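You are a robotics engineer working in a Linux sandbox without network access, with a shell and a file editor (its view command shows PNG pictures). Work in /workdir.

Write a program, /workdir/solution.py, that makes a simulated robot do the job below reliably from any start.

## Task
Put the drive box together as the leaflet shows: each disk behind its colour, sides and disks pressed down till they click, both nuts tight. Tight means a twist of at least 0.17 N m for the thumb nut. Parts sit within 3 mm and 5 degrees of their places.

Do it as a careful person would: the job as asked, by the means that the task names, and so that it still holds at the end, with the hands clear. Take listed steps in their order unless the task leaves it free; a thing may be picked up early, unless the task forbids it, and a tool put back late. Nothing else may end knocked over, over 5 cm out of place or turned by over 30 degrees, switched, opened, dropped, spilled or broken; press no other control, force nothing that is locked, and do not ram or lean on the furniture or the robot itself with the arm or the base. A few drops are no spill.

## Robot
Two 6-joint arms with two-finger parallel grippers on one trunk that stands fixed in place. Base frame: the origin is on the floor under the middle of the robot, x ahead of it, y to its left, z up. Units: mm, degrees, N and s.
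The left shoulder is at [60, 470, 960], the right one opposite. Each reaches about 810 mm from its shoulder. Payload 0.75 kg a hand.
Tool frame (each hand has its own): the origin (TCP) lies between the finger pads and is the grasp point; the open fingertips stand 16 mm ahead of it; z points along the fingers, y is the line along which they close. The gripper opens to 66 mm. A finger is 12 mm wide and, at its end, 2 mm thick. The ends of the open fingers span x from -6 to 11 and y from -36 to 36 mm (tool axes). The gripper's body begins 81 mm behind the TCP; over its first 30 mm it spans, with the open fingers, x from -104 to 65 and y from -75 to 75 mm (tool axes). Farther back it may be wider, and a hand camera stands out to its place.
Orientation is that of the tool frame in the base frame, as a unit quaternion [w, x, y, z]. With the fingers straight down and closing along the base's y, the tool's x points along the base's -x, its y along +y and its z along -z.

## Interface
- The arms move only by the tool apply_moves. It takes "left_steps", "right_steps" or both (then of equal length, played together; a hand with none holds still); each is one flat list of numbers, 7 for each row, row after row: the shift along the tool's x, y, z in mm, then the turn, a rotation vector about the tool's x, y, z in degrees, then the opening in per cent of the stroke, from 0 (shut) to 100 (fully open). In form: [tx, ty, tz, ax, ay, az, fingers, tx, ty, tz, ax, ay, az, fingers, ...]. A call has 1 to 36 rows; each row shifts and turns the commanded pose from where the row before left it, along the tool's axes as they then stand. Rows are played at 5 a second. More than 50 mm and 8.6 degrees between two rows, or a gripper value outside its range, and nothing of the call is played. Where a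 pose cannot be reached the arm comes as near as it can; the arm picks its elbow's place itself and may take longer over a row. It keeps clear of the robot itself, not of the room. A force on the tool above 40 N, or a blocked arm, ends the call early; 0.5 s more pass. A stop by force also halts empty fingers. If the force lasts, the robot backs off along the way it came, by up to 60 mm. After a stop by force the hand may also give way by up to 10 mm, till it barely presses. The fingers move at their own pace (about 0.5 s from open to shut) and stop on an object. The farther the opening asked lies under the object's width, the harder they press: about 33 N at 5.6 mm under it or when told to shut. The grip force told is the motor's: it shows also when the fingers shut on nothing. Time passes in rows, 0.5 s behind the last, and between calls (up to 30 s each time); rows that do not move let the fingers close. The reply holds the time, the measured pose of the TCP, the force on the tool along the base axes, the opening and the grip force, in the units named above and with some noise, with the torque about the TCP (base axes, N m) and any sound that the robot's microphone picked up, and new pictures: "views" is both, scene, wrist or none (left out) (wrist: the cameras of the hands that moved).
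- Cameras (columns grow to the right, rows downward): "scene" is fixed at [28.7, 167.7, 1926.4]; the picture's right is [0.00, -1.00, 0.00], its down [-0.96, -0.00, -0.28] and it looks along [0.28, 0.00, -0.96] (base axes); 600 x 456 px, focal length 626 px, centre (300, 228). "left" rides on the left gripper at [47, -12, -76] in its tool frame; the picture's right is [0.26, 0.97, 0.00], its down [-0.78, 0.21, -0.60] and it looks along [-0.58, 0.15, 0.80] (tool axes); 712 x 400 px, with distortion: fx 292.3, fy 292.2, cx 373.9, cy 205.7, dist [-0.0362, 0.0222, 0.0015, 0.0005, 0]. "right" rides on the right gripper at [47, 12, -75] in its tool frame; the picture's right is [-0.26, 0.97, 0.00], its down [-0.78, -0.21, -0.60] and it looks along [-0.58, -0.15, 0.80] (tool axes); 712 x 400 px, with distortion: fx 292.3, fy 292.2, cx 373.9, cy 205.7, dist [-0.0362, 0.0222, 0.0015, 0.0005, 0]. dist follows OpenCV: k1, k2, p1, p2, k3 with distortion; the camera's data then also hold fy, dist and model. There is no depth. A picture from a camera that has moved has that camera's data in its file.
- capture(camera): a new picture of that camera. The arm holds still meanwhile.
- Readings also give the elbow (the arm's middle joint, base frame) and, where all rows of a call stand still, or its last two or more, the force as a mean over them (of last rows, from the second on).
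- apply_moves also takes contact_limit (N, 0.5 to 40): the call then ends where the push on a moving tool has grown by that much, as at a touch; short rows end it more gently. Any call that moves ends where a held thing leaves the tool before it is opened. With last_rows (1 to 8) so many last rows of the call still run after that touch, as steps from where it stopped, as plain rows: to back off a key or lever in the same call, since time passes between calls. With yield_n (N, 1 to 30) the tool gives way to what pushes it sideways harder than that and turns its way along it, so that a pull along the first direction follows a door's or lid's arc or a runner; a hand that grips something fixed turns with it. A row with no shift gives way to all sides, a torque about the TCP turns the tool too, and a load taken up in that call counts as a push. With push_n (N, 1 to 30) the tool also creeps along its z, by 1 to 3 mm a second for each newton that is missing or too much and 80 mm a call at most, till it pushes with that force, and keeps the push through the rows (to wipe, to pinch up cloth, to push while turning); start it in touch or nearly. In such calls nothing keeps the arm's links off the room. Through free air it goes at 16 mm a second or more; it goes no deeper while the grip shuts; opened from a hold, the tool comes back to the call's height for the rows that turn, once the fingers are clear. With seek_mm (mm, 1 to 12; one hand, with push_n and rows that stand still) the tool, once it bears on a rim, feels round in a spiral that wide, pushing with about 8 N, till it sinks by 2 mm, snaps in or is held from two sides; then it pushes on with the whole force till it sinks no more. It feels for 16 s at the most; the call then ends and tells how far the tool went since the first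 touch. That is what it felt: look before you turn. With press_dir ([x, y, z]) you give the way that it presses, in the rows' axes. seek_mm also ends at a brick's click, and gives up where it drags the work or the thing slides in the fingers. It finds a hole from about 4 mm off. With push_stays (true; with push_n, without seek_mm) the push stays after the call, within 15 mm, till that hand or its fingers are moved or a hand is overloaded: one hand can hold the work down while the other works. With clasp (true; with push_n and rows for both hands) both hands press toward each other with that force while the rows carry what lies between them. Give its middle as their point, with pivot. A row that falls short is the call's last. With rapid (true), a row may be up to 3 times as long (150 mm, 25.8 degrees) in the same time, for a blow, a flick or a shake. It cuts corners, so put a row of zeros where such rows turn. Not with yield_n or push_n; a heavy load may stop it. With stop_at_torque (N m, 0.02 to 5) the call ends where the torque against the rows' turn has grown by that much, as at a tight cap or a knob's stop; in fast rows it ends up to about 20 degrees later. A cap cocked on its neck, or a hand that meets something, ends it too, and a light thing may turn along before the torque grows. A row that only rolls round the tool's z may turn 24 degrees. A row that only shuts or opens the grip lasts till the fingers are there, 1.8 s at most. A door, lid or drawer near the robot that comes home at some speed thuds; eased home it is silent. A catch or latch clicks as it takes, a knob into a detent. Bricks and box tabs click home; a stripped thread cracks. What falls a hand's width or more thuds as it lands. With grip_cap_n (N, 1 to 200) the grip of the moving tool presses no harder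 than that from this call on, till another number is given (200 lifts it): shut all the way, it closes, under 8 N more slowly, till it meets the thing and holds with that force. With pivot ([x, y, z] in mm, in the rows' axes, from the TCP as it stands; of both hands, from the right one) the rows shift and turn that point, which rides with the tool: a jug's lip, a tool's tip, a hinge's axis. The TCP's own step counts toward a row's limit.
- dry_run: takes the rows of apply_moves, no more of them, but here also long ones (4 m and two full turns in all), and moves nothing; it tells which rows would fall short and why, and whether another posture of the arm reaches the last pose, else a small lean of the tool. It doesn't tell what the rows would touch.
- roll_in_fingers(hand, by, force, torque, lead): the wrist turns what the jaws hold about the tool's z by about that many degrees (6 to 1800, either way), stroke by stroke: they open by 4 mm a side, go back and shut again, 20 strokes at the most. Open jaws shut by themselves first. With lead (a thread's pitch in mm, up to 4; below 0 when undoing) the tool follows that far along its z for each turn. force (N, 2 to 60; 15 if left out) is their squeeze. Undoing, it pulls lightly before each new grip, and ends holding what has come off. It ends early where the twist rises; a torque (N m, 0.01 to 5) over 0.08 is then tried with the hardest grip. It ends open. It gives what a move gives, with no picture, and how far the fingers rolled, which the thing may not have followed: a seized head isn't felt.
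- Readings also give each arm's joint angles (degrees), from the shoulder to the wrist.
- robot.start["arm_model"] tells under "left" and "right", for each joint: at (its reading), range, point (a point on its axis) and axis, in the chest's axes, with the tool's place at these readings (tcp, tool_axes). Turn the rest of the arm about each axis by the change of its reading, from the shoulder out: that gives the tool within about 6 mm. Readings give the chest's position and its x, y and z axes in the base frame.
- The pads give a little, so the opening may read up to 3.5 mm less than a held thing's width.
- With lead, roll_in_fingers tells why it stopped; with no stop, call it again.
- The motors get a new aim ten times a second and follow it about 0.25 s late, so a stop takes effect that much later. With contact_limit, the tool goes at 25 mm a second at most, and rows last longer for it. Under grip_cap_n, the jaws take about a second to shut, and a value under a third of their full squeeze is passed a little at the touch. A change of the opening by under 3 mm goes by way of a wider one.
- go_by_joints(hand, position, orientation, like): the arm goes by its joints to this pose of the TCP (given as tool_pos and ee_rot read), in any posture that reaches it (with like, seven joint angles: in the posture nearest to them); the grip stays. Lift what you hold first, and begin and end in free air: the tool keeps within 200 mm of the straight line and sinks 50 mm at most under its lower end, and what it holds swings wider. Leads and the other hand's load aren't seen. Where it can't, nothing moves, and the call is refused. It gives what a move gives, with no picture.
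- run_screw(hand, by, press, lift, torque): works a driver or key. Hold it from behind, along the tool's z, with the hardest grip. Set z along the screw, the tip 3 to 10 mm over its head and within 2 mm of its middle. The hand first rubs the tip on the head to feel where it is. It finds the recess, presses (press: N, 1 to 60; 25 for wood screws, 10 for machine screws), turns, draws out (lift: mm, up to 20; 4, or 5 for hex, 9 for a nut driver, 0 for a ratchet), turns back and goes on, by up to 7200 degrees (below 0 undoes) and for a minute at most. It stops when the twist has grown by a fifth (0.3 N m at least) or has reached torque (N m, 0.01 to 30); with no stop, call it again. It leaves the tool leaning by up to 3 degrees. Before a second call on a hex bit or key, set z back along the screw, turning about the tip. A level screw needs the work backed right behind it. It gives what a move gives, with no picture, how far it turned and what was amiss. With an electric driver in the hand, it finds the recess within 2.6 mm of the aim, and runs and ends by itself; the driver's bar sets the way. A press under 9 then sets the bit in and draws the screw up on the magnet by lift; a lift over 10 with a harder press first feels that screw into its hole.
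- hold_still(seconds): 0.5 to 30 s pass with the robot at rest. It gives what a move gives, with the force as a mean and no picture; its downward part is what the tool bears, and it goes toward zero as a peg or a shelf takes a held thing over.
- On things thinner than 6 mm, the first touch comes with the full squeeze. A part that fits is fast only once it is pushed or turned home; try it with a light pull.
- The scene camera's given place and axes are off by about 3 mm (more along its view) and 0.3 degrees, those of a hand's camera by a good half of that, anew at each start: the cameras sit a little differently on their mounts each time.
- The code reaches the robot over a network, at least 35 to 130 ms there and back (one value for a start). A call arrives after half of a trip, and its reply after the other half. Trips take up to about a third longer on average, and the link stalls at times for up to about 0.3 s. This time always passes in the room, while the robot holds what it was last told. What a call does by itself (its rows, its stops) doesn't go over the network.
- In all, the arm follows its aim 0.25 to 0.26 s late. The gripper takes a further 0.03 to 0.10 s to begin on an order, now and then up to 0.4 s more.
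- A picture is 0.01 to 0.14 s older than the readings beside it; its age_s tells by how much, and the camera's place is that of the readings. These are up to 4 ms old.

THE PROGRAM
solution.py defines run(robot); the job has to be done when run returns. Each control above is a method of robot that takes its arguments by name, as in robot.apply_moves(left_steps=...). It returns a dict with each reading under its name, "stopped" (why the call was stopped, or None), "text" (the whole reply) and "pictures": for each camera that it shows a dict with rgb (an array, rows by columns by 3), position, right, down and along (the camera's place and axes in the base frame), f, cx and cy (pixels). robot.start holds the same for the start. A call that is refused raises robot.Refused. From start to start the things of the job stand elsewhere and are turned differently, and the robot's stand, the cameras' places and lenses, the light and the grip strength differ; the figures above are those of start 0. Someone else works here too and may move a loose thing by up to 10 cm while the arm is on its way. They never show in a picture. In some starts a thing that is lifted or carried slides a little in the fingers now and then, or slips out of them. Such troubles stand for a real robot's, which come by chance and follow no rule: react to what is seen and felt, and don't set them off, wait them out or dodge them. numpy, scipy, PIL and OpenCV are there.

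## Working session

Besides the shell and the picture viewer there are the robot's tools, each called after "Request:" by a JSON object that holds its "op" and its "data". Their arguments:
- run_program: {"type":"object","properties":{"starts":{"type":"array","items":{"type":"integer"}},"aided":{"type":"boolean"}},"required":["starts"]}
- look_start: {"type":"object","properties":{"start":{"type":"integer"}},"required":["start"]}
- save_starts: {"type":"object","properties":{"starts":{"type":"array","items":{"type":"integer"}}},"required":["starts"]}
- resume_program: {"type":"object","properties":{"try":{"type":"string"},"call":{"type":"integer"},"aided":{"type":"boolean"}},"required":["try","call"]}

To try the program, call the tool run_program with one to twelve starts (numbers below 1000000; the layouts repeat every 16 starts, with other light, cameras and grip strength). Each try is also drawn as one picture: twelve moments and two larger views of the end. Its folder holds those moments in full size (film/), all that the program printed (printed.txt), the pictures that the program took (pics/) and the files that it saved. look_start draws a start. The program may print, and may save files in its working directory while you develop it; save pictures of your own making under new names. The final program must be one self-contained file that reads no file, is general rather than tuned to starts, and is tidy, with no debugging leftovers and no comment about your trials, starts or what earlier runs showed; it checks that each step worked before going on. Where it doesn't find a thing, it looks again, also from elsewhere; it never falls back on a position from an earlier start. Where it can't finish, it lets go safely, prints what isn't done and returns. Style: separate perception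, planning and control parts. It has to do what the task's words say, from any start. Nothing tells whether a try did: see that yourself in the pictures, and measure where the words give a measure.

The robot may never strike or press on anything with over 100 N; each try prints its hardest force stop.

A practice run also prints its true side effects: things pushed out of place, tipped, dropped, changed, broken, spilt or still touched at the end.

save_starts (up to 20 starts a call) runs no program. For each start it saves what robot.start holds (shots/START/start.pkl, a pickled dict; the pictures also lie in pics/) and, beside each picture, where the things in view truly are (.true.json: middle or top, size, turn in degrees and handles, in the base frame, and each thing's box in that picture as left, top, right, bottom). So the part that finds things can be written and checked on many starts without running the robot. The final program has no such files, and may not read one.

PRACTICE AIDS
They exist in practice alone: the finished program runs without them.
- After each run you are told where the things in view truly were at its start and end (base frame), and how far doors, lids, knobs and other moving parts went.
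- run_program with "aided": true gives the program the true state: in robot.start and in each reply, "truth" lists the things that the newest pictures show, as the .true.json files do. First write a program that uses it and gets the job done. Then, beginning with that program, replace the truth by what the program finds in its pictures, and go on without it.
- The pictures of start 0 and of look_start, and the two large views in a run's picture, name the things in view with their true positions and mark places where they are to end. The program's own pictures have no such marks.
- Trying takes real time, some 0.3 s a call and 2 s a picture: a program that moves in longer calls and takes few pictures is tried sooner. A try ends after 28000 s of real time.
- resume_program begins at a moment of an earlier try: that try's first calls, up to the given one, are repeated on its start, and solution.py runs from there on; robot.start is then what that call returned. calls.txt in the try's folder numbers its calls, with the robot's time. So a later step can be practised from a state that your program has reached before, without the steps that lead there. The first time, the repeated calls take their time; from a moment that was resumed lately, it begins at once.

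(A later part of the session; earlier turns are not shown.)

```bash
cd /workdir; cat src/a_geometry.py src/b_kit.py
```

```text
import contextlib
import itertools

import cv2
import numpy as np
from scipy.spatial import ConvexHull, KDTree
from scipy.spatial.transform import Rotation


# =====================================================================================================
# Geometry: poses are 4 x 4 matrices, lengths are in mm and angles in degrees
# =====================================================================================================

def rot(x=0.0, y=0.0, z=0.0):
    """Rotation matrix of a rotation vector."""
    return cv2.Rodrigues(np.radians([float(x), float(y), float(z)]))[0]


def rotvec(matrix):
    return np.degrees(Rotation.from_matrix(matrix[:3, :3]).as_rotvec())


def pose(place=(0, 0, 0), axes=None):
    out = np.eye(4)
    out[:3, 3] = place
    if axes is not None:
        out[:3, :3] = axes
    return out


def shift(x=0.0, y=0.0, z=0.0):
    return pose((x, y, z))


def turn(x=0.0, y=0.0, z=0.0):
    return pose(axes=rot(x, y, z))


def inv(frame):
    return pose(-frame[:3, :3].T @ frame[:3, 3], frame[:3, :3].T)


def apply(frame, points):
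    return np.asarray(points, float) @ frame[:3, :3].T + frame[:3, 3]


def from_step(step):
    """Pose of a step: three shifts and a rotation vector."""
    return pose(step[:3], rot(*step[3:6]))


def to_step(frame):
    return np.r_[frame[:3, 3], rotvec(frame)]


def between(start, end, share):
    return start @ from_step(share * to_step(inv(start) @ end))


def gap(start, end):
    """Distance and angle between two poses."""
    step = to_step(inv(start) @ end)
    return np.linalg.norm(step[:3]), np.linalg.norm(step[3:])


def step_map(frame):
    """Matrix that turns a small step of `frame` (in its own axes) into the same step of its parent."""
    axes, (x, y, z) = frame[:3, :3], frame[:3, 3]
    lever = np.radians([[0, -z, y], [z, 0, -x], [-y, x, 0]])
    return np.block([[axes, lever @ axes], [np.zeros((3, 3)), axes]])


def spread(mm, degrees):
    """Covariance of a pose from its standard deviations."""
    return np.diag(np.r_[np.broadcast_to(mm, 3), np.broadcast_to(degrees, 3)].astype(float) ** 2)


def heading(frame):
    return np.degrees(np.arctan2(frame[1, 0], frame[0, 0]))


def tilt(frame):
    """The angle between a frame's z axis and the vertical."""
    return np.degrees(np.arccos(np.clip(frame[2, 2], -1, 1)))


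def wrap(angle, period=360.0):
    return (angle + period / 2) % period - period / 2


class Solid:
    """A convex solid with its face planes and the edges that a camera can see."""

    def __init__(self, corners, paint, traced=True):
        self.corners = np.asarray(corners, float)
        self.paint = paint
        hull = ConvexHull(self.corners)
        _, first = np.unique(hull.equations.round(4) + 0.0, axis=0, return_index=True)
        self.planes = hull.equations[first]
        self.edges = []
        on_face = np.abs(self.corners @ self.planes[:, :3].T + self.planes[:, 3]) < 1e-4
        for a, b in itertools.combinations(range(len(self.corners)) if traced else (), 2):
            faces = np.flatnonzero(on_face[a] & on_face[b])
            if len(faces) >= 2:
                self.edges.append((self.corners[a], self.corners[b], *self.planes[faces[[0, -1]], :3]))


def block(xs, ys, zs, paint, traced=True):
    """A box; a single number stands for a half width about zero."""
    spans = [(-span, span) if np.isscalar(span) else span for span in (xs, ys, zs)]
    return Solid(list(itertools.product(*spans)), paint, traced)


def prism(outline, half_y, paint):
    return Solid([(x, y, z) for y in (-half_y, half_y) for x, z in outline], paint)


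def around(middle, half):
    return middle - half, middle + half


def drum(x, y, radius, zs, paint, sides=12, traced=True):
    angles = np.arange(sides) * 2 * np.pi / sides
    return Solid([(x + radius * np.cos(a), y + radius * np.sin(a), z) for z in zs for a in angles], paint, traced)


class Shape:
    """A rigid thing made of solids, with points strewn along its edges."""
    PITCH = 1.5

    def __init__(self, solids):
        self.solids = solids
        self.corners = np.vstack([solid.corners for solid in solids])
        edges = np.array([edge for solid in solids for edge in solid.edges]).reshape(-1, 4, 3)
        runs = edges[:, 1] - edges[:, 0]
        lengths = np.linalg.norm(runs, axis=1)
        counts = np.ceil(lengths / self.PITCH).astype(int)
        self.edge = edge = np.repeat(np.arange(len(edges)), counts)
        share = (np.arange(len(edge)) - (np.cumsum(counts) - counts)[edge] + 0.5) / counts[edge]
        self.points = edges[edge, 0] + runs[edge] * share[:, None]
        self.tree = KDTree(self.points)
        self.runs = runs[edge] / counts[edge, None]
        self.faces = edges[edge, 2:]
        self.rounded = np.einsum('ij,ij->i', self.faces[:, 0], self.faces[:, 1]) > 0.8
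        self.sparse = np.vstack([self.corners, self.points[np.unique(self.points // 6, axis=0, return_index=True)[1]]])
        self.low, self.high = self.corners.min(0), self.corners.max(0)
        self.middle = (self.low + self.high) / 2
        self.flips = [pose(self.middle) @ turn(*180 * axis) @ pose(-self.middle) for axis in np.eye(4, 3, -1)]

    def distances(self, points):
        """How far each of these points is from the shape; below zero inside it."""
        return np.min([(points @ solid.planes[:, :3].T + solid.planes[:, 3]).max(1) for solid in self.solids], axis=0)

    def distance(self, points):
        """How near the nearest of these points comes to the shape, up to 60 mm."""
        return self.distances(points[((points > self.low - 60) & (points < self.high + 60)).all(1)]).min(initial=60)


# =====================================================================================================
# The kit. The board frame has its origin on the job board, under the middle of the box's base
# =====================================================================================================

PAINT = {  # colours of faces that look up, and of the others
    'table': ((200, 200, 190), (200, 200, 190)), 'board': ((70, 110, 155), (90, 70, 50)),
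    'base': ((90, 92, 98), (30, 40, 52)), 'black': ((22, 22, 24), (12, 12, 13)),
    'steel': ((200, 200, 200), (80, 100, 115)), 'holder': ((170, 170, 165), (100, 102, 102)),
    'circuit': ((55, 105, 65), (25, 55, 35)), 'cream': ((225, 220, 185), (110, 110, 85)),
    'grey': ((130, 135, 145), (72, 78, 88)), 'white': ((220, 220, 215), (130, 130, 125)),
    'aluminium': ((170, 175, 178), (120, 130, 138)), 'red': ((200, 70, 70), (130, 30, 30)),
    'yellow': ((240, 210, 60), (170, 140, 20)), 'green': ((70, 165, 85), (30, 105, 45)),
    'blue': ((65, 110, 210), (25, 60, 135)), 'purple': ((140, 100, 190), (60, 35, 100)),
    'teal': ((70, 180, 175), (20, 110, 110)), 'fan': ((55, 55, 58), (22, 22, 23)),
    'mesh': ((45, 45, 45), (40, 40, 42)), 'lid': ((80, 82, 88), (35, 37, 40)),
    'handle': ((35, 35, 37), (18, 18, 19)), 'nut': ((190, 190, 188), np.full(3, np.nan)),
    'finger': ((20, 20, 20), (20, 20, 20)), 'shiny': (np.full(3, np.nan), np.full(3, np.nan))}

TABLE_Z = -12.0
USUAL_BOARD_HEIGHT = 752.0
BOARD_XS, BOARD_HALF_Y = (-173.8, 143.8), 339.0
BASE_TOP, RAIL_TOP, RAIL_X = 14.0, 22.0, 37.1
POST_Y, POST_TOP = 100.0, 124.5
PANEL_HEIGHT, DISK_HEIGHT, CARD_HEIGHT, LID_THICKNESS = 110.0, 106.0, 100.0, 3.0
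LID_TOP = POST_TOP + LID_THICKNESS
NUT_RADIUS, NUT_COLLAR, NUT_HEIGHT = 12.0, 5.0, 16.0
NUT_LEAN = 34  # its tilt when it rests on its collar and its rim
CARD_RACK = 16
THREAD_PITCH = 0.8
DISK_COLOURS = ('red', 'yellow', 'green', 'blue')
BAYS = (54.0, 28.0, 2.0, -24.0)
DISK_RACKS = (-160.0, -202.0, -244.0, -286.0)
SWATCH_Z = 92.0
RIBS = ((90, 81.5), (74.5, 59.3), (48.7, 33.3), (22.7, 7.3), (-3.3, -18.7), (-29.3, -46.5), (-49.5, -68), (-84, -90))


def trough(x, y, outer, inner, zs, paint):
    """Four walls round a slot; `outer` and `inner` are half widths along x and y."""
    if outer[0] > outer[1]:
        return [wall for s in (-1, 1) for wall in (
            block(around(x, outer[0]), (y + s * inner[1], y + s * outer[1]), zs, paint),
            block((x + s * inner[0], x + s * outer[0]), around(y, inner[1]), zs, paint))]
    return [wall for s in (-1, 1) for wall in (
        block((x + s * inner[0], x + s * outer[0]), around(y, outer[1]), zs, paint),
        block(around(x, inner[0]), (y + s * inner[1], y + s * outer[1]), zs, paint))]


GROUND = [block(1000, 1500, (-40, TABLE_Z), 'table', traced=False),
          block(BOARD_XS, BOARD_HALF_Y, (TABLE_Z, 0), 'board')]
WORKPLACE = Shape([prism(((-260, TABLE_Z), (160, TABLE_Z), (240, 200), (-260, 200)), 500, 'table')])


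def ground_height(place):
    x, y, _ = place[:3, 3]
    return 0 if BOARD_XS[0] < x < BOARD_XS[1] and abs(y) < BOARD_HALF_Y else TABLE_Z


def grounded(shape, place):
    """This pose, raised or lowered till the shape just touches the ground."""
    return shift(z=ground_height(place) - apply(place, shape.corners)[:, 2].min()) @ place


def board_shape():
    racks = [(80, y, 7.85, 21.75) for y in DISK_RACKS]
    racks += [(-40, y, half, CARD_RACK) for y, half in ((-166, 4.1), (-226, 6.1), (-286, 10.6))]
    solids = [wall for x, y, half, height in racks
              for wall in trough(x, y, (38.1, half), (35.6, half - 2.5), (0, height), 'holder')]
    solids += [wall for y in (153.15, 202.15) for wall in trough(-5, y, (93.6, 6.8), (91.1, 4.3), (0, 31.9), 'holder')]
    solids += [block(around(-120, 22), around(y, 5), (0, 8), 'holder') for y in (-30, 30)]
    solids += [drum(x, y, 2, (0, height), 'steel', 4, traced=False)
               for x, y, height in ((-140, -45, 12), (-100, 45, 12), (-130, -175, 7), (-130, -245, 7))]
    return Shape(GROUND + solids)


def base_shape():
    solids = [block(51.15, 111.4, (0, BASE_TOP), 'base')]
    for s in (-1, 1):
        solids += trough(s * RAIL_X, 0, (4.9, 93.4), (1.8, 91.4), (BASE_TOP, 21.8), 'black')
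        solids += [drum(0, s * POST_Y, 4, (BASE_TOP, POST_TOP), 'steel'),
                   drum(0, s * POST_Y, 2.4, (POST_TOP, 136.5), 'steel')]
    return Shape(solids)


def backplane_shape():
    solids = [block(28, 58, (0, 2), 'circuit'), block((-7, 19), (-55, -45), (2, 7.8), 'cream')]
    for y in BAYS:
        solids += trough(-4, y - 8, (22.9, 4), (21.3, 2.2), (2, 8.3), 'black')
    return Shape(solids)


def panel_shape(inward, paint, swatches=()):
    section = ((-1.5, 0), (1.5, 0), (1.5, 106.5), (-0.1, PANEL_HEIGHT - 0.2), (-1.5, PANEL_HEIGHT - 0.2))
    solids = [prism([(inward * x, z) for x, z in section], 90, paint)]
    for left, right in RIBS:
        profile = ((left, 10), (right, 10), (left, 106.5), (right, 106.5), (left - 1.66, 110), (right + 1.66, 110))
        solids.append(Solid([(inward * x, y, z) for x in (1.4, 5.65) for y, z in profile], paint))
    solids += [block((-1.6, 0), around(y, 8), around(SWATCH_Z, 8), colour) for y, colour in zip(BAYS, swatches)]
    return Shape(solids)


def disk_shape(colour):
    return Shape([block(35, 4.8, (6, 92.1), 'aluminium'), block(35, 4.85, (92.1, DISK_HEIGHT), colour)])


def controller_shape():
    plugs = [block((s * 7.7, s * 24), (-9.1, -1), (87.3, CARD_HEIGHT), 'shiny') for s in (-1, 1)]
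    return Shape([block(35, 1, (0, CARD_HEIGHT), 'purple'), *plugs])


def filter_shape():
    return Shape([block(34.85, 3.1, (0, CARD_HEIGHT), 'teal'), block(28, 3.15, (7.5, 92.3), 'mesh')])


def fan_shape():
    return Shape([block(34.85, 7.5, (0, CARD_HEIGHT), 'fan')])


def lid_shape():
    holes = [drum(0, y, 3, (1, LID_THICKNESS + 0.05), 'shiny') for y in (-POST_Y, POST_Y)]
    return Shape([block(41.8, 110, (0, LID_THICKNESS), 'lid'), block(7.5, 39, (LID_THICKNESS, 20.4), 'handle'), *holes])


def nut_shape():
    return Shape([drum(0, 0, NUT_RADIUS, (NUT_COLLAR, NUT_HEIGHT), 'nut', sides=24),
                  drum(0, 0, 4.7, (0, NUT_COLLAR), 'shiny'), drum(0, 0, 2.8, (6, NUT_HEIGHT + 0.05), 'black', sides=16)])


class Part:
    """A thing of the job. `rack` is its pose at the start (None if it lies about loose), `seat` its pose in the
    box, and `rim` the height over its seat at which it first meets the box."""

    def __init__(self, kind, name, shape, rack, seat=None, rim=0):
        self.kind, self.name, self.shape, self.rack, self.seat, self.rim = kind, name, shape, rack, seat, rim
        self.latches, self.slotted = kind in ('panel', 'disk'), kind in ('disk', 'card')
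        self.plain_back = kind in ('backplane', 'panel') or name == 'controller'
        self.pose, self.doubt, self.hand = rack, spread(0.5, 0.5), None
        self.landmark, self.fallen, self.last_seen = rack is not None, False, rack
        self.odd_tries = []  # the tool's poses at which it has been gripped after a fall

    def put(self, place, doubt, hand=None):
        """The pose is in the board frame or, while a hand holds the part, in that tool's frame."""
        self.pose, self.doubt, self.hand, self.landmark = place, doubt, hand, False
        if place is not None and not hand:
            self.last_seen = place

    @property
    def in_box(self):
        loose = self.pose is None or self.seat is None or self.hand
        return not loose and gap(self.pose, self.seat)[0] < 25

    @property
    def askew(self):
        middle = pose(self.shape.middle)
        mm, degrees = gap(self.pose @ middle, self.seat @ middle)
        return mm > 2.5 or degrees > 3

    @property
    def top(self):
        """The point at which it can be pressed down."""
        tops = {'panel': (self.shape.middle[0], 15, PANEL_HEIGHT), 'backplane': (0, 7, 2)}
        return np.array(tops.get(self.kind, (0, 0, self.shape.high[2])))


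def kit_list():
    """The parts in the leaflet's order. The disks get their colours and seats once these have been seen."""
    across = turn(z=90)
    return [
        Part('backplane', 'backplane', backplane_shape(), shift(-120, 0, 8.3), shift(0, 8, BASE_TOP), 5),
        Part('panel', 'rear panel', panel_shape(-1, 'grey'), shift(-5, 155.05) @ across, shift(RAIL_X, 0, BASE_TOP), 8),
        Part('panel', 'front panel', panel_shape(1, 'white', ['shiny'] * 4), shift(-5, 199.95) @ across,
             shift(-RAIL_X, 0, BASE_TOP), 8),
        *[Part('disk', 'disk', disk_shape('shiny'), shift(80, rack), disk_seat(bay), 101)
          for rack, bay in zip(DISK_RACKS, BAYS)],
        Part('card', 'controller', controller_shape(), shift(-40, -165.7) @ turn(x=3), shift(0, -48, RAIL_TOP), 102),
        Part('card', 'filter', filter_shape(), shift(-40, -226), shift(0, 78, RAIL_TOP), 102),
        Part('card', 'fan', fan_shape(), shift(-40, -286), shift(0, -76, RAIL_TOP), 102),
        Part('lid', 'lid', lid_shape(), None, shift(0, 0, POST_TOP), 13),
        *[Part('nut', name, nut_shape(), None, shift(0, y, LID_TOP), 10)
          for name, y in (('left nut', POST_Y), ('right nut', -POST_Y))]]


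def disk_seat(bay):
    return shift(0, bay, BASE_TOP + 2.8)


# =====================================================================================================
# The robot: kinematics of an arm and the shape of a hand
# =====================================================================================================

SIDES = ('left', 'right')
OTHER = {'left': 'right', 'right': 'left'}
SHOULDER = {'left': np.array([60, 470, 960.0]), 'right': np.array([60, -470, 960.0])}
JOINT_SIGNS = {'left': np.array([-1, 1, 1, -1, 1, -1]), 'right': np.ones(6)}
CAMERA_MOUNT = {'left': from_step([47.4, -12.2, -76.45, -31.2, -23.97, 72.41]),
                'right': from_step([47.4, 12.2, -76.45, -25.7, -33.33, 100.8])}
UPPER_ARM, FOREARM, HAND_LENGTH = np.array([59.55, 0, 300]), 300.0, 199.7
FLANGE = rot(y=90)
STROKE = 66.0


def aimed(place, yaw=0.0, pitch=0.0, roll=0.0):
    """Tool pose with the fingers down, then swung ahead by `pitch` and turned left by `yaw`."""
    return pose(place, rot(z=yaw) @ rot(y=180 - pitch) @ rot(z=roll))


def arm_chain(joints):
    """A point on each joint's axis, the axes, and the tool's pose, all as seen from the shoulder."""
    upper = rot(z=joints[0]) @ rot(y=joints[1])
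    fore = upper @ rot(y=joints[2] - 90) @ rot(x=joints[3])
    hand = fore @ rot(y=joints[4]) @ rot(x=joints[5]) @ FLANGE
    elbow = upper @ UPPER_ARM
    wrist = elbow + FOREARM * fore[:, 0]
    points = np.array([np.zeros(3), np.zeros(3), elbow, wrist, wrist, wrist])
    axes = np.array([(0, 0, 1), upper[:, 1], upper[:, 1], fore[:, 0], fore[:, 1], hand[:, 2]])
    return points, axes, pose(wrist + HAND_LENGTH * hand[:, 2], hand)


def arm_joints(tool):
    """Joint angles for a tool pose that is given from the shoulder. Beyond its reach the arm is straight."""
    wrist = tool[:3, 3] - HAND_LENGTH * tool[:3, 2]
    far, upper = np.linalg.norm(wrist), np.linalg.norm(UPPER_ARM)
    at_shoulder, at_wrist = np.degrees(np.arccos(np.clip(
        [(upper ** 2 + far ** 2 - FOREARM ** 2) / (2 * upper * far),
         (FOREARM ** 2 + far ** 2 - upper ** 2) / (2 * FOREARM * far)], -1, 1)))
    waist, rise = np.degrees([np.arctan2(wrist[1], wrist[0]), np.arcsin(wrist[2] / far)])
    shoulder = 90 - rise - at_shoulder - np.degrees(np.arctan2(UPPER_ARM[0], UPPER_ARM[2]))
    elbow = 90 - rise + at_wrist - shoulder
    rest = (rot(z=waist) @ rot(y=shoulder + elbow - 90)).T @ tool[:3, :3] @ FLANGE.T
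    hand = np.arctan2(rest[1, 0], -rest[2, 0]), np.arccos(np.clip(rest[0, 0], -1, 1)), np.arctan2(*rest[0, 1:])
    return np.r_[waist, shoulder, elbow, np.degrees(hand)]


def arm_levers(joints, point=(0, 0, 0)):
    """Shift (mm) and turn (degrees) of a point in the tool's frame for a degree of each joint, along the base axes."""
    points, axes, tool = arm_chain(joints)
    return np.vstack([np.radians(np.cross(axes, apply(tool, point) - points)).T, axes.T])


def gravity_torques(joints):
    points, axes, tool = arm_chain(joints)
    centres = np.array([0.65 * points[2], points[2] + 180 * axes[3], apply(tool, (-12, 0, 90 - HAND_LENGTH))])
    weights = np.outer([0.8, 0.7, 0.8], (0, 0, -9.81e-3))
    first_link = (0, 0, 1, 2, 2, 2)
    return np.array([np.cross(centres[k:] - point, weights[k:]).sum(0) @ axis
                     for point, axis, k in zip(points, axes, first_link)])


def finger_shape(outward):
    """A finger, with the inner face of its tip at y = 0."""
    tip = [(x, y, 16) for x in (-1.5, 8.3) for y in (-0.16, 2.0)]
    waist = [(15.7, 17.5, -20), (15.0, 3.3, -20), (-14.2, 3.35, -20), (-9.0, 17.5, -20)]
    root = [(28.5, 5.5, -48), (28.5, 28, -48), (20.5, 5.5, -62), (20.5, 35, -62), (-28, 6, -56), (-28, 30, -56),
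            (-24, 6, -76), (-24, 38, -76)]
    mirror = np.array([1, outward, 1])
    return Shape([Solid(np.array(tip + waist) * mirror, 'finger'),
                  Solid(np.array(waist + root) * mirror, 'finger', traced=False)])


FINGERS = {outward: finger_shape(outward) for outward in (-1, 1)}
HAND = Shape([block((-27, 23), 75, (-103, -77), 'finger'), block((-33, 30), 32, (-222, -100), 'finger'),
              prism(((22, -85), (22, -92), (53, -95), (66, -83), (54, -70), (44, -70)), 26, 'finger'),
              prism(((-30, -114), (-30, -134), (-73, -138), (-113, -119), (-103, -96)), 23, 'finger')])
DECK = Shape([block((0, 170), 350, (740, 870), 'finger')])  # the top of the trunk, in the base frame
FOREARM_SHAPE = Shape([block((0, FOREARM), 32, 28, 'finger')])


def fingers_at(width):
    """Both fingers as (shape, pose in the tool's frame)."""
    return [(shape, shift(y=outward * width / 2)) for outward, shape in FINGERS.items()]


def arm_bodies(joints, width):
    """Forearm, hand and fingers as (shape, pose from the shoulder)."""
    points, axes, tool = arm_chain(joints)
    forearm = pose(points[2], np.c_[axes[3], axes[4], np.cross(axes[3], axes[4])])
    return [(FOREARM_SHAPE, forearm), (HAND, tool)] + [(shape, tool @ place) for shape, place in fingers_at(width)]
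```

```bash
cd /workdir; cat src/c_vision.py; 
```

```text
# =====================================================================================================
# Perception, part 1: fitting the outlines of known shapes to a picture
# =====================================================================================================

TONE_MIX = np.array([[0.30, 0.45, 0.25], [0.7, -0.7, 0.0], [0.35, 0.35, -0.7]], np.float32)
TONE_FLOOR = 25
GAMMA = 1.6


def tones(rgb):
    """Brightness and two colour contrasts on a log scale, so that differences hardly depend on the light."""
    return np.log(np.asarray(rgb, np.float32) + TONE_FLOOR) @ TONE_MIX.T


class View:
    """A picture without distortion, and the pose that its camera is read to have."""
    _maps = {}

    def __init__(self, picture):
        self.read = pose(picture['position'], Rotation.from_matrix(
            np.c_[picture['right'], picture['down'], picture['along']]).as_matrix())
        self.f = float(picture['f'])
        self.centre = np.array([picture['cx'], picture['cy']], float) - 0.5
        self.rgb = np.ascontiguousarray(picture['rgb'], np.uint8)
        self.size = np.array(self.rgb.shape[1::-1])
        usable = np.full(self.rgb.shape[:2], 255, np.uint8)
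        if picture.get('dist') is not None:
            maps = self._undistortion(float(picture.get('fy', self.f)), tuple(picture['dist']))
            self.rgb = cv2.remap(self.rgb, *maps, cv2.INTER_CUBIC, borderMode=cv2.BORDER_REPLICATE)
            usable = cv2.remap(usable, *maps, cv2.INTER_NEAREST)
        self.usable = cv2.erode(usable, np.ones((7, 7), np.uint8), borderValue=0)
        self.smooth = cv2.GaussianBlur(self.rgb.astype(np.float32), (0, 0), 0.5)

    def _undistortion(self, fy, dist):
        key = (self.f, fy, dist, *self.centre, *self.size)
        if key not in self._maps:
            cx, cy = self.centre
            real, ideal = (np.array([[self.f, 0, cx], [0, f, cy], [0, 0, 1]]) for f in (fy, self.f))
            self._maps[key] = cv2.initUndistortRectifyMap(real, np.array(dist), None, ideal,
                                                          tuple(map(int, self.size)), cv2.CV_32FC1)
        return self._maps[key]

    def pixels(self, points):
        """Where points, given in the camera's frame, lie in the picture."""
        return self.f * points[..., :2] / np.maximum(points[..., 2:], 1.0) + self.centre

    def rays(self, pixels):
        flat = (np.asarray(pixels, float) - self.centre) / self.f
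        return np.concatenate([flat, np.ones_like(flat[..., :1])], axis=-1)

    def shows(self, pixels):
        at = np.clip(np.rint(pixels), 0, self.size - 1).astype(int)
        return self.usable[at[..., 1], at[..., 0]] > 0

    def blank(self, bodies):
        """Rules out the pixels that these bodies, given as (shape, pose in the camera), cover."""
        for shape, frame in bodies:
            for solid in shape.solids:
                rim = cv2.convexHull(np.rint(self.pixels(apply(frame, solid.corners))).astype(np.int32))
                cv2.fillConvexPoly(self.usable, rim, 0)
                cv2.polylines(self.usable, [rim], True, 0, 7)

    def colours(self, pixels):
        return cv2.remap(self.smooth, pixels.astype(np.float32), None, cv2.INTER_CUBIC,
                         borderMode=cv2.BORDER_REPLICATE).clip(0)


def cast(view, bodies, pixels):
    """Depth and expected tones of the first solid behind each pixel. Bodies are (shape, pose in the camera)."""
    rays = view.rays(pixels)
    depth = np.full(len(rays), np.inf)
    colour = np.full((len(rays), 3), np.nan)
    for shape, frame in bodies:
        eye, up = inv(frame)[:3, 3], view.read[2, :3] @ frame[:3, :3]
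        local = rays @ frame[:3, :3]
        for solid in shape.solids:
            corners = apply(frame, solid.corners)
            if corners[:, 2].max() < 1:
                continue
            near = np.arange(len(rays))
            if corners[:, 2].min() > 1:
                flat = corners[:, :2] / corners[:, 2:]
                (x0, y0), (x1, y1) = flat.min(0), flat.max(0)
                near = near[(rays[:, 0] > x0) & (rays[:, 0] < x1) & (rays[:, 1] > y0) & (rays[:, 1] < y1)]
            if not len(near):
                continue
            slope = local[near] @ solid.planes[:, :3].T + 1e-12
            reach = -(solid.planes[:, :3] @ eye + solid.planes[:, 3] + 0.02) / slope
            entries = np.where(slope < 0, reach, -np.inf)
            entry = entries.max(1)
            hit = (entry < np.where(slope > 0, reach, np.inf).min(1)) & (entry > 0) & (entry < depth[near])
            depth[near[hit]] = entry[hit]
            upward = solid.planes[entries[hit].argmax(1), :3] @ up > 0.6
            colour[near[hit]] = np.where(upward[:, None], *PAINT[solid.paint])
    return depth, tones(colour)


class Outline:
    """Points on the visible edges of some bodies, in the camera's frame, and the contrast expected there."""

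    def __init__(self, view, bodies, hiders=(), spacing=4.0):
        found = [self._facing(view, shape, frame, spacing) for shape, frame in bodies]
        points, normals, index = (np.concatenate(column) for column in zip(*found))
        body = np.repeat(np.arange(len(bodies)), [len(each[0]) for each in found])
        edge = np.concatenate([shape.edge[each[2]] for (shape, _), each in zip(bodies, found)])
        pixels = view.pixels(points)
        depth, colour = cast(view, [*bodies, *hiders], np.vstack([pixels + k * normals for k in (0, -1.3, 1.3)]))
        count = len(points)
        contrast = colour[2 * count:] - colour[count:2 * count]
        with np.errstate(invalid='ignore'):
            drop = depth[2 * count:] - depth[count:2 * count]
        shadowed = (np.abs(drop) > 3.5) & (np.abs(drop) < 25) & (np.abs(contrast[:, 0]) < 0.05)
        contrast[shadowed, 0] = -0.3 * np.sign(drop[shadowed])
        keep = (depth[:count] > points[:, 2] - 0.8) & ~(np.linalg.norm(contrast, axis=1) < 0.05)
        self.points, self.normals, self.body, self.index = points[keep], normals[keep], body[keep], index[keep]
        self.contrast = np.nan_to_num(contrast[keep])
        _, self.edge, lengths = np.unique((edge * len(bodies) + body)[keep], return_inverse=True, return_counts=True)
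        self.weight = 1 / np.sqrt(1 + lengths[self.edge] / 6)

    @staticmethod
    def _facing(view, shape, frame, spacing):
        facing = np.einsum('ikj,ij->ik', shape.faces, inv(frame)[:3, 3] - shape.points) > 0
        points = apply(frame, shape.points)
        pixels = view.pixels(points)
        index = np.flatnonzero(np.where(shape.rounded, facing[:, 0] != facing[:, 1], facing.any(1))
                               & (points[:, 2] > 20) & view.shows(pixels))
        run = view.pixels(points[index] + shape.runs[index] @ frame[:3, :3].T) - pixels[index]
        length = np.linalg.norm(run, axis=1)
        keep = np.diff(np.floor(np.cumsum(length) / spacing), prepend=0) > 0
        normals = run[keep, ::-1] * (1, -1) / length[keep, None]
        return points[index[keep]], normals, index[keep]

    def strengths(self, view, offsets):
        """How well the picture matches each point's edge at these offsets along its normal."""
        line = view.pixels(self.points)[:, None] + offsets[:, None] * self.normals[:, None]
        along = self.normals[:, None, ::-1] * (1, -1)
        profile = sum(view.colours(line + k * along) for k in (-1.4, 0, 1.4)) / 3
        change = np.gradient(profile ** GAMMA, axis=1)
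        slope = np.gradient(tones(profile), offsets[1] - offsets[0], axis=1)
        size = np.linalg.norm(slope, axis=2)
        expected = np.linalg.norm(self.contrast, axis=1)
        likeness = np.einsum('ikj,ij->ik', slope, self.contrast) / (size * expected[:, None] + 1e-9)
        trust = np.clip(expected / 0.45, 0, 0.95)[:, None]
        likeness = (1 - trust + trust * np.clip(likeness + 0.15, 0, 1) ** 2) * view.shows(line)
        return np.linalg.norm(change, axis=2), size, likeness

    def matches(self, view, reach):
        """The three best edges on each point's normal: their offsets and their worth, from 0 to 1."""
        offsets = np.arange(-reach - 1, reach + 1.1, 0.5)
        change, size, likeness = self.strengths(view, offsets)
        left, middle, right = change[:, :-2], change[:, 1:-1], change[:, 2:]
        worth = ((middle > left) & (middle >= right)) * (likeness * size ** 2 / (size ** 2 + 0.05 ** 2))[:, 1:-1]
        place = offsets[1:-1] + 0.25 * (right - left) / np.maximum(2 * middle - left - right, 1e-6)
        best = np.argsort(-worth, axis=1)[:, :3]
        return np.clip(np.take_along_axis(place, best, 1), -50, 50), np.take_along_axis(worth, best, 1)

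    def motion(self, view, frame):
        """Pixels (n x 2 x 6) that the points move by for each unit of a step of `frame`."""
        x, y, z = self.points.T
        zero = np.zeros_like(z)
        lens = view.f * np.array([[1 / z, zero, -x / z ** 2], [zero, 1 / z, -y / z ** 2]]).transpose(2, 0, 1)
        by_shift = lens @ frame[:3, :3]
        by_turn = np.radians(np.cross(apply(inv(frame), self.points)[:, None], by_shift))
        return np.concatenate([by_shift, by_turn], axis=2)


class Fit:
    """The pose, in a camera's frame, at which a rigid group of shapes matches the picture best."""
    NOISE = 0.9

    def __init__(self, view, group, frame, covariance, hiders=()):
        """`group` lists (shape, pose in the group); `frame` and `covariance` tell where it is expected."""
        self.view, self.group, self.hiders = view, group, hiders
        self.expected, self.covariance = frame, covariance
        self.frame, self.information = frame, np.zeros((6, 6))
        self.count, self.score = 0, 0.0
        outline = self._outline(frame)
        if len(outline.points) < 12:
            return
        motion = np.einsum('ij,ijk->ik', outline.normals, outline.motion(view, frame))
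        doubt = np.sqrt(np.percentile(np.einsum('ij,jk,ik->i', motion, covariance, motion), 80))
        if doubt > 1.5:
            self.frame = self._search(outline, doubt)
            outline = self._outline(self.frame)
        self._refine(outline, 5, (2.0, 1.5, 1.1, 0.9))
        self._refine(self._outline(self.frame), 3, (0.9, 0.7, 0.6, 0.6))

    def _outline(self, frame):
        return Outline(self.view, [(shape, frame @ place) for shape, place in self.group], self.hiders)

    def _search(self, outline, doubt):
        """Random search from coarse to fine for the step that lays most points on a fitting edge."""
        rng = np.random.default_rng(0)
        root = np.linalg.cholesky(self.covariance + 1e-9 * np.eye(6))
        crowd = rng.normal(size=(2500, 6)) * 1.3
        anchor = np.zeros(6)
        blur = max(doubt / 3, 1.2)
        for stage in itertools.count():
            if stage % 3 == 0:
                frame = self.expected @ from_step(root @ anchor)
                outline = self._outline(frame) if stage else outline
                if len(outline.points) < 12:
                    return self.expected
                some = slice(None, None, 1 + len(outline.points) // 600)
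                reach = int(min(3 * doubt + 4, 90))
                _, size, likeness = outline.strengths(self.view, np.arange(-reach, reach + 1.0))
                worth = (likeness * size ** 2 / (size ** 2 + 0.1 ** 2) * outline.weight[:, None])[some]
                worth = (worth / outline.weight[some].sum()).astype(np.float32)
                motion = np.einsum('ij,ijk->ik', outline.normals, outline.motion(self.view, frame))[some] @ root
            soft = cv2.dilate(worth, np.ones((1, 2 * int(blur / 2) + 1), np.uint8))
            soft = cv2.GaussianBlur(soft, (2 * int(3 * blur) + 1, 1), 0.6 * blur)
            soft[:, [0, -1]] = 0.5 * soft.mean(1, keepdims=True)
            columns = np.clip(np.rint((crowd - anchor) @ motion.T) + reach, 0, 2 * reach).astype(np.int32)
            scores = soft[np.arange(len(soft)), columns].sum(1) - 0.002 * (crowd ** 2).sum(1)
            best = crowd[np.argsort(-scores)[:40]]
            if blur < 0.9:
                return self.expected @ from_step(root @ best[0])
            if stage % 3 == 2:
                anchor = best[0]
            blur *= 0.75
            scatter = np.linalg.cholesky(np.linalg.inv(motion.T @ motion / len(motion) / blur ** 2 * 2 + 4 * np.eye(6)))
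            crowd = np.vstack([best, np.repeat(best, 25, axis=0) + rng.normal(size=(1000, 6)) @ scatter.T])

    def _refine(self, outline, reach, widths):
        self.outline, self.count, self.score = outline, len(outline.points), 0.0
        if self.count < 12:
            return
        places, worth = outline.matches(self.view, reach)
        motion = np.einsum('ij,ijk->ik', outline.normals, outline.motion(self.view, self.frame))
        prior = np.linalg.inv(self.covariance)
        home = to_step(inv(self.frame) @ self.expected)
        step = np.zeros(6)
        for width in np.repeat(widths, 3):
            miss = places - (motion @ step)[:, None]
            belief = worth * np.exp(-0.5 * (miss / width) ** 2)
            belief /= belief.sum(1, keepdims=True) + 0.15
            weight = outline.weight / self.NOISE ** 2
            self.information = motion.T @ (motion * (weight * belief.sum(1))[:, None])
            pull = motion.T @ (weight * (belief * places).sum(1))
            step = np.linalg.solve(self.information + prior, pull + prior @ home)
        self.frame = self.frame @ from_step(step)
        self.pull = pull - self.information @ step
        self.found = ((np.abs(miss) < 1.0) & (worth > 0.2)).any(1)
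        self.score = float(np.average(self.found, weights=outline.weight))
```

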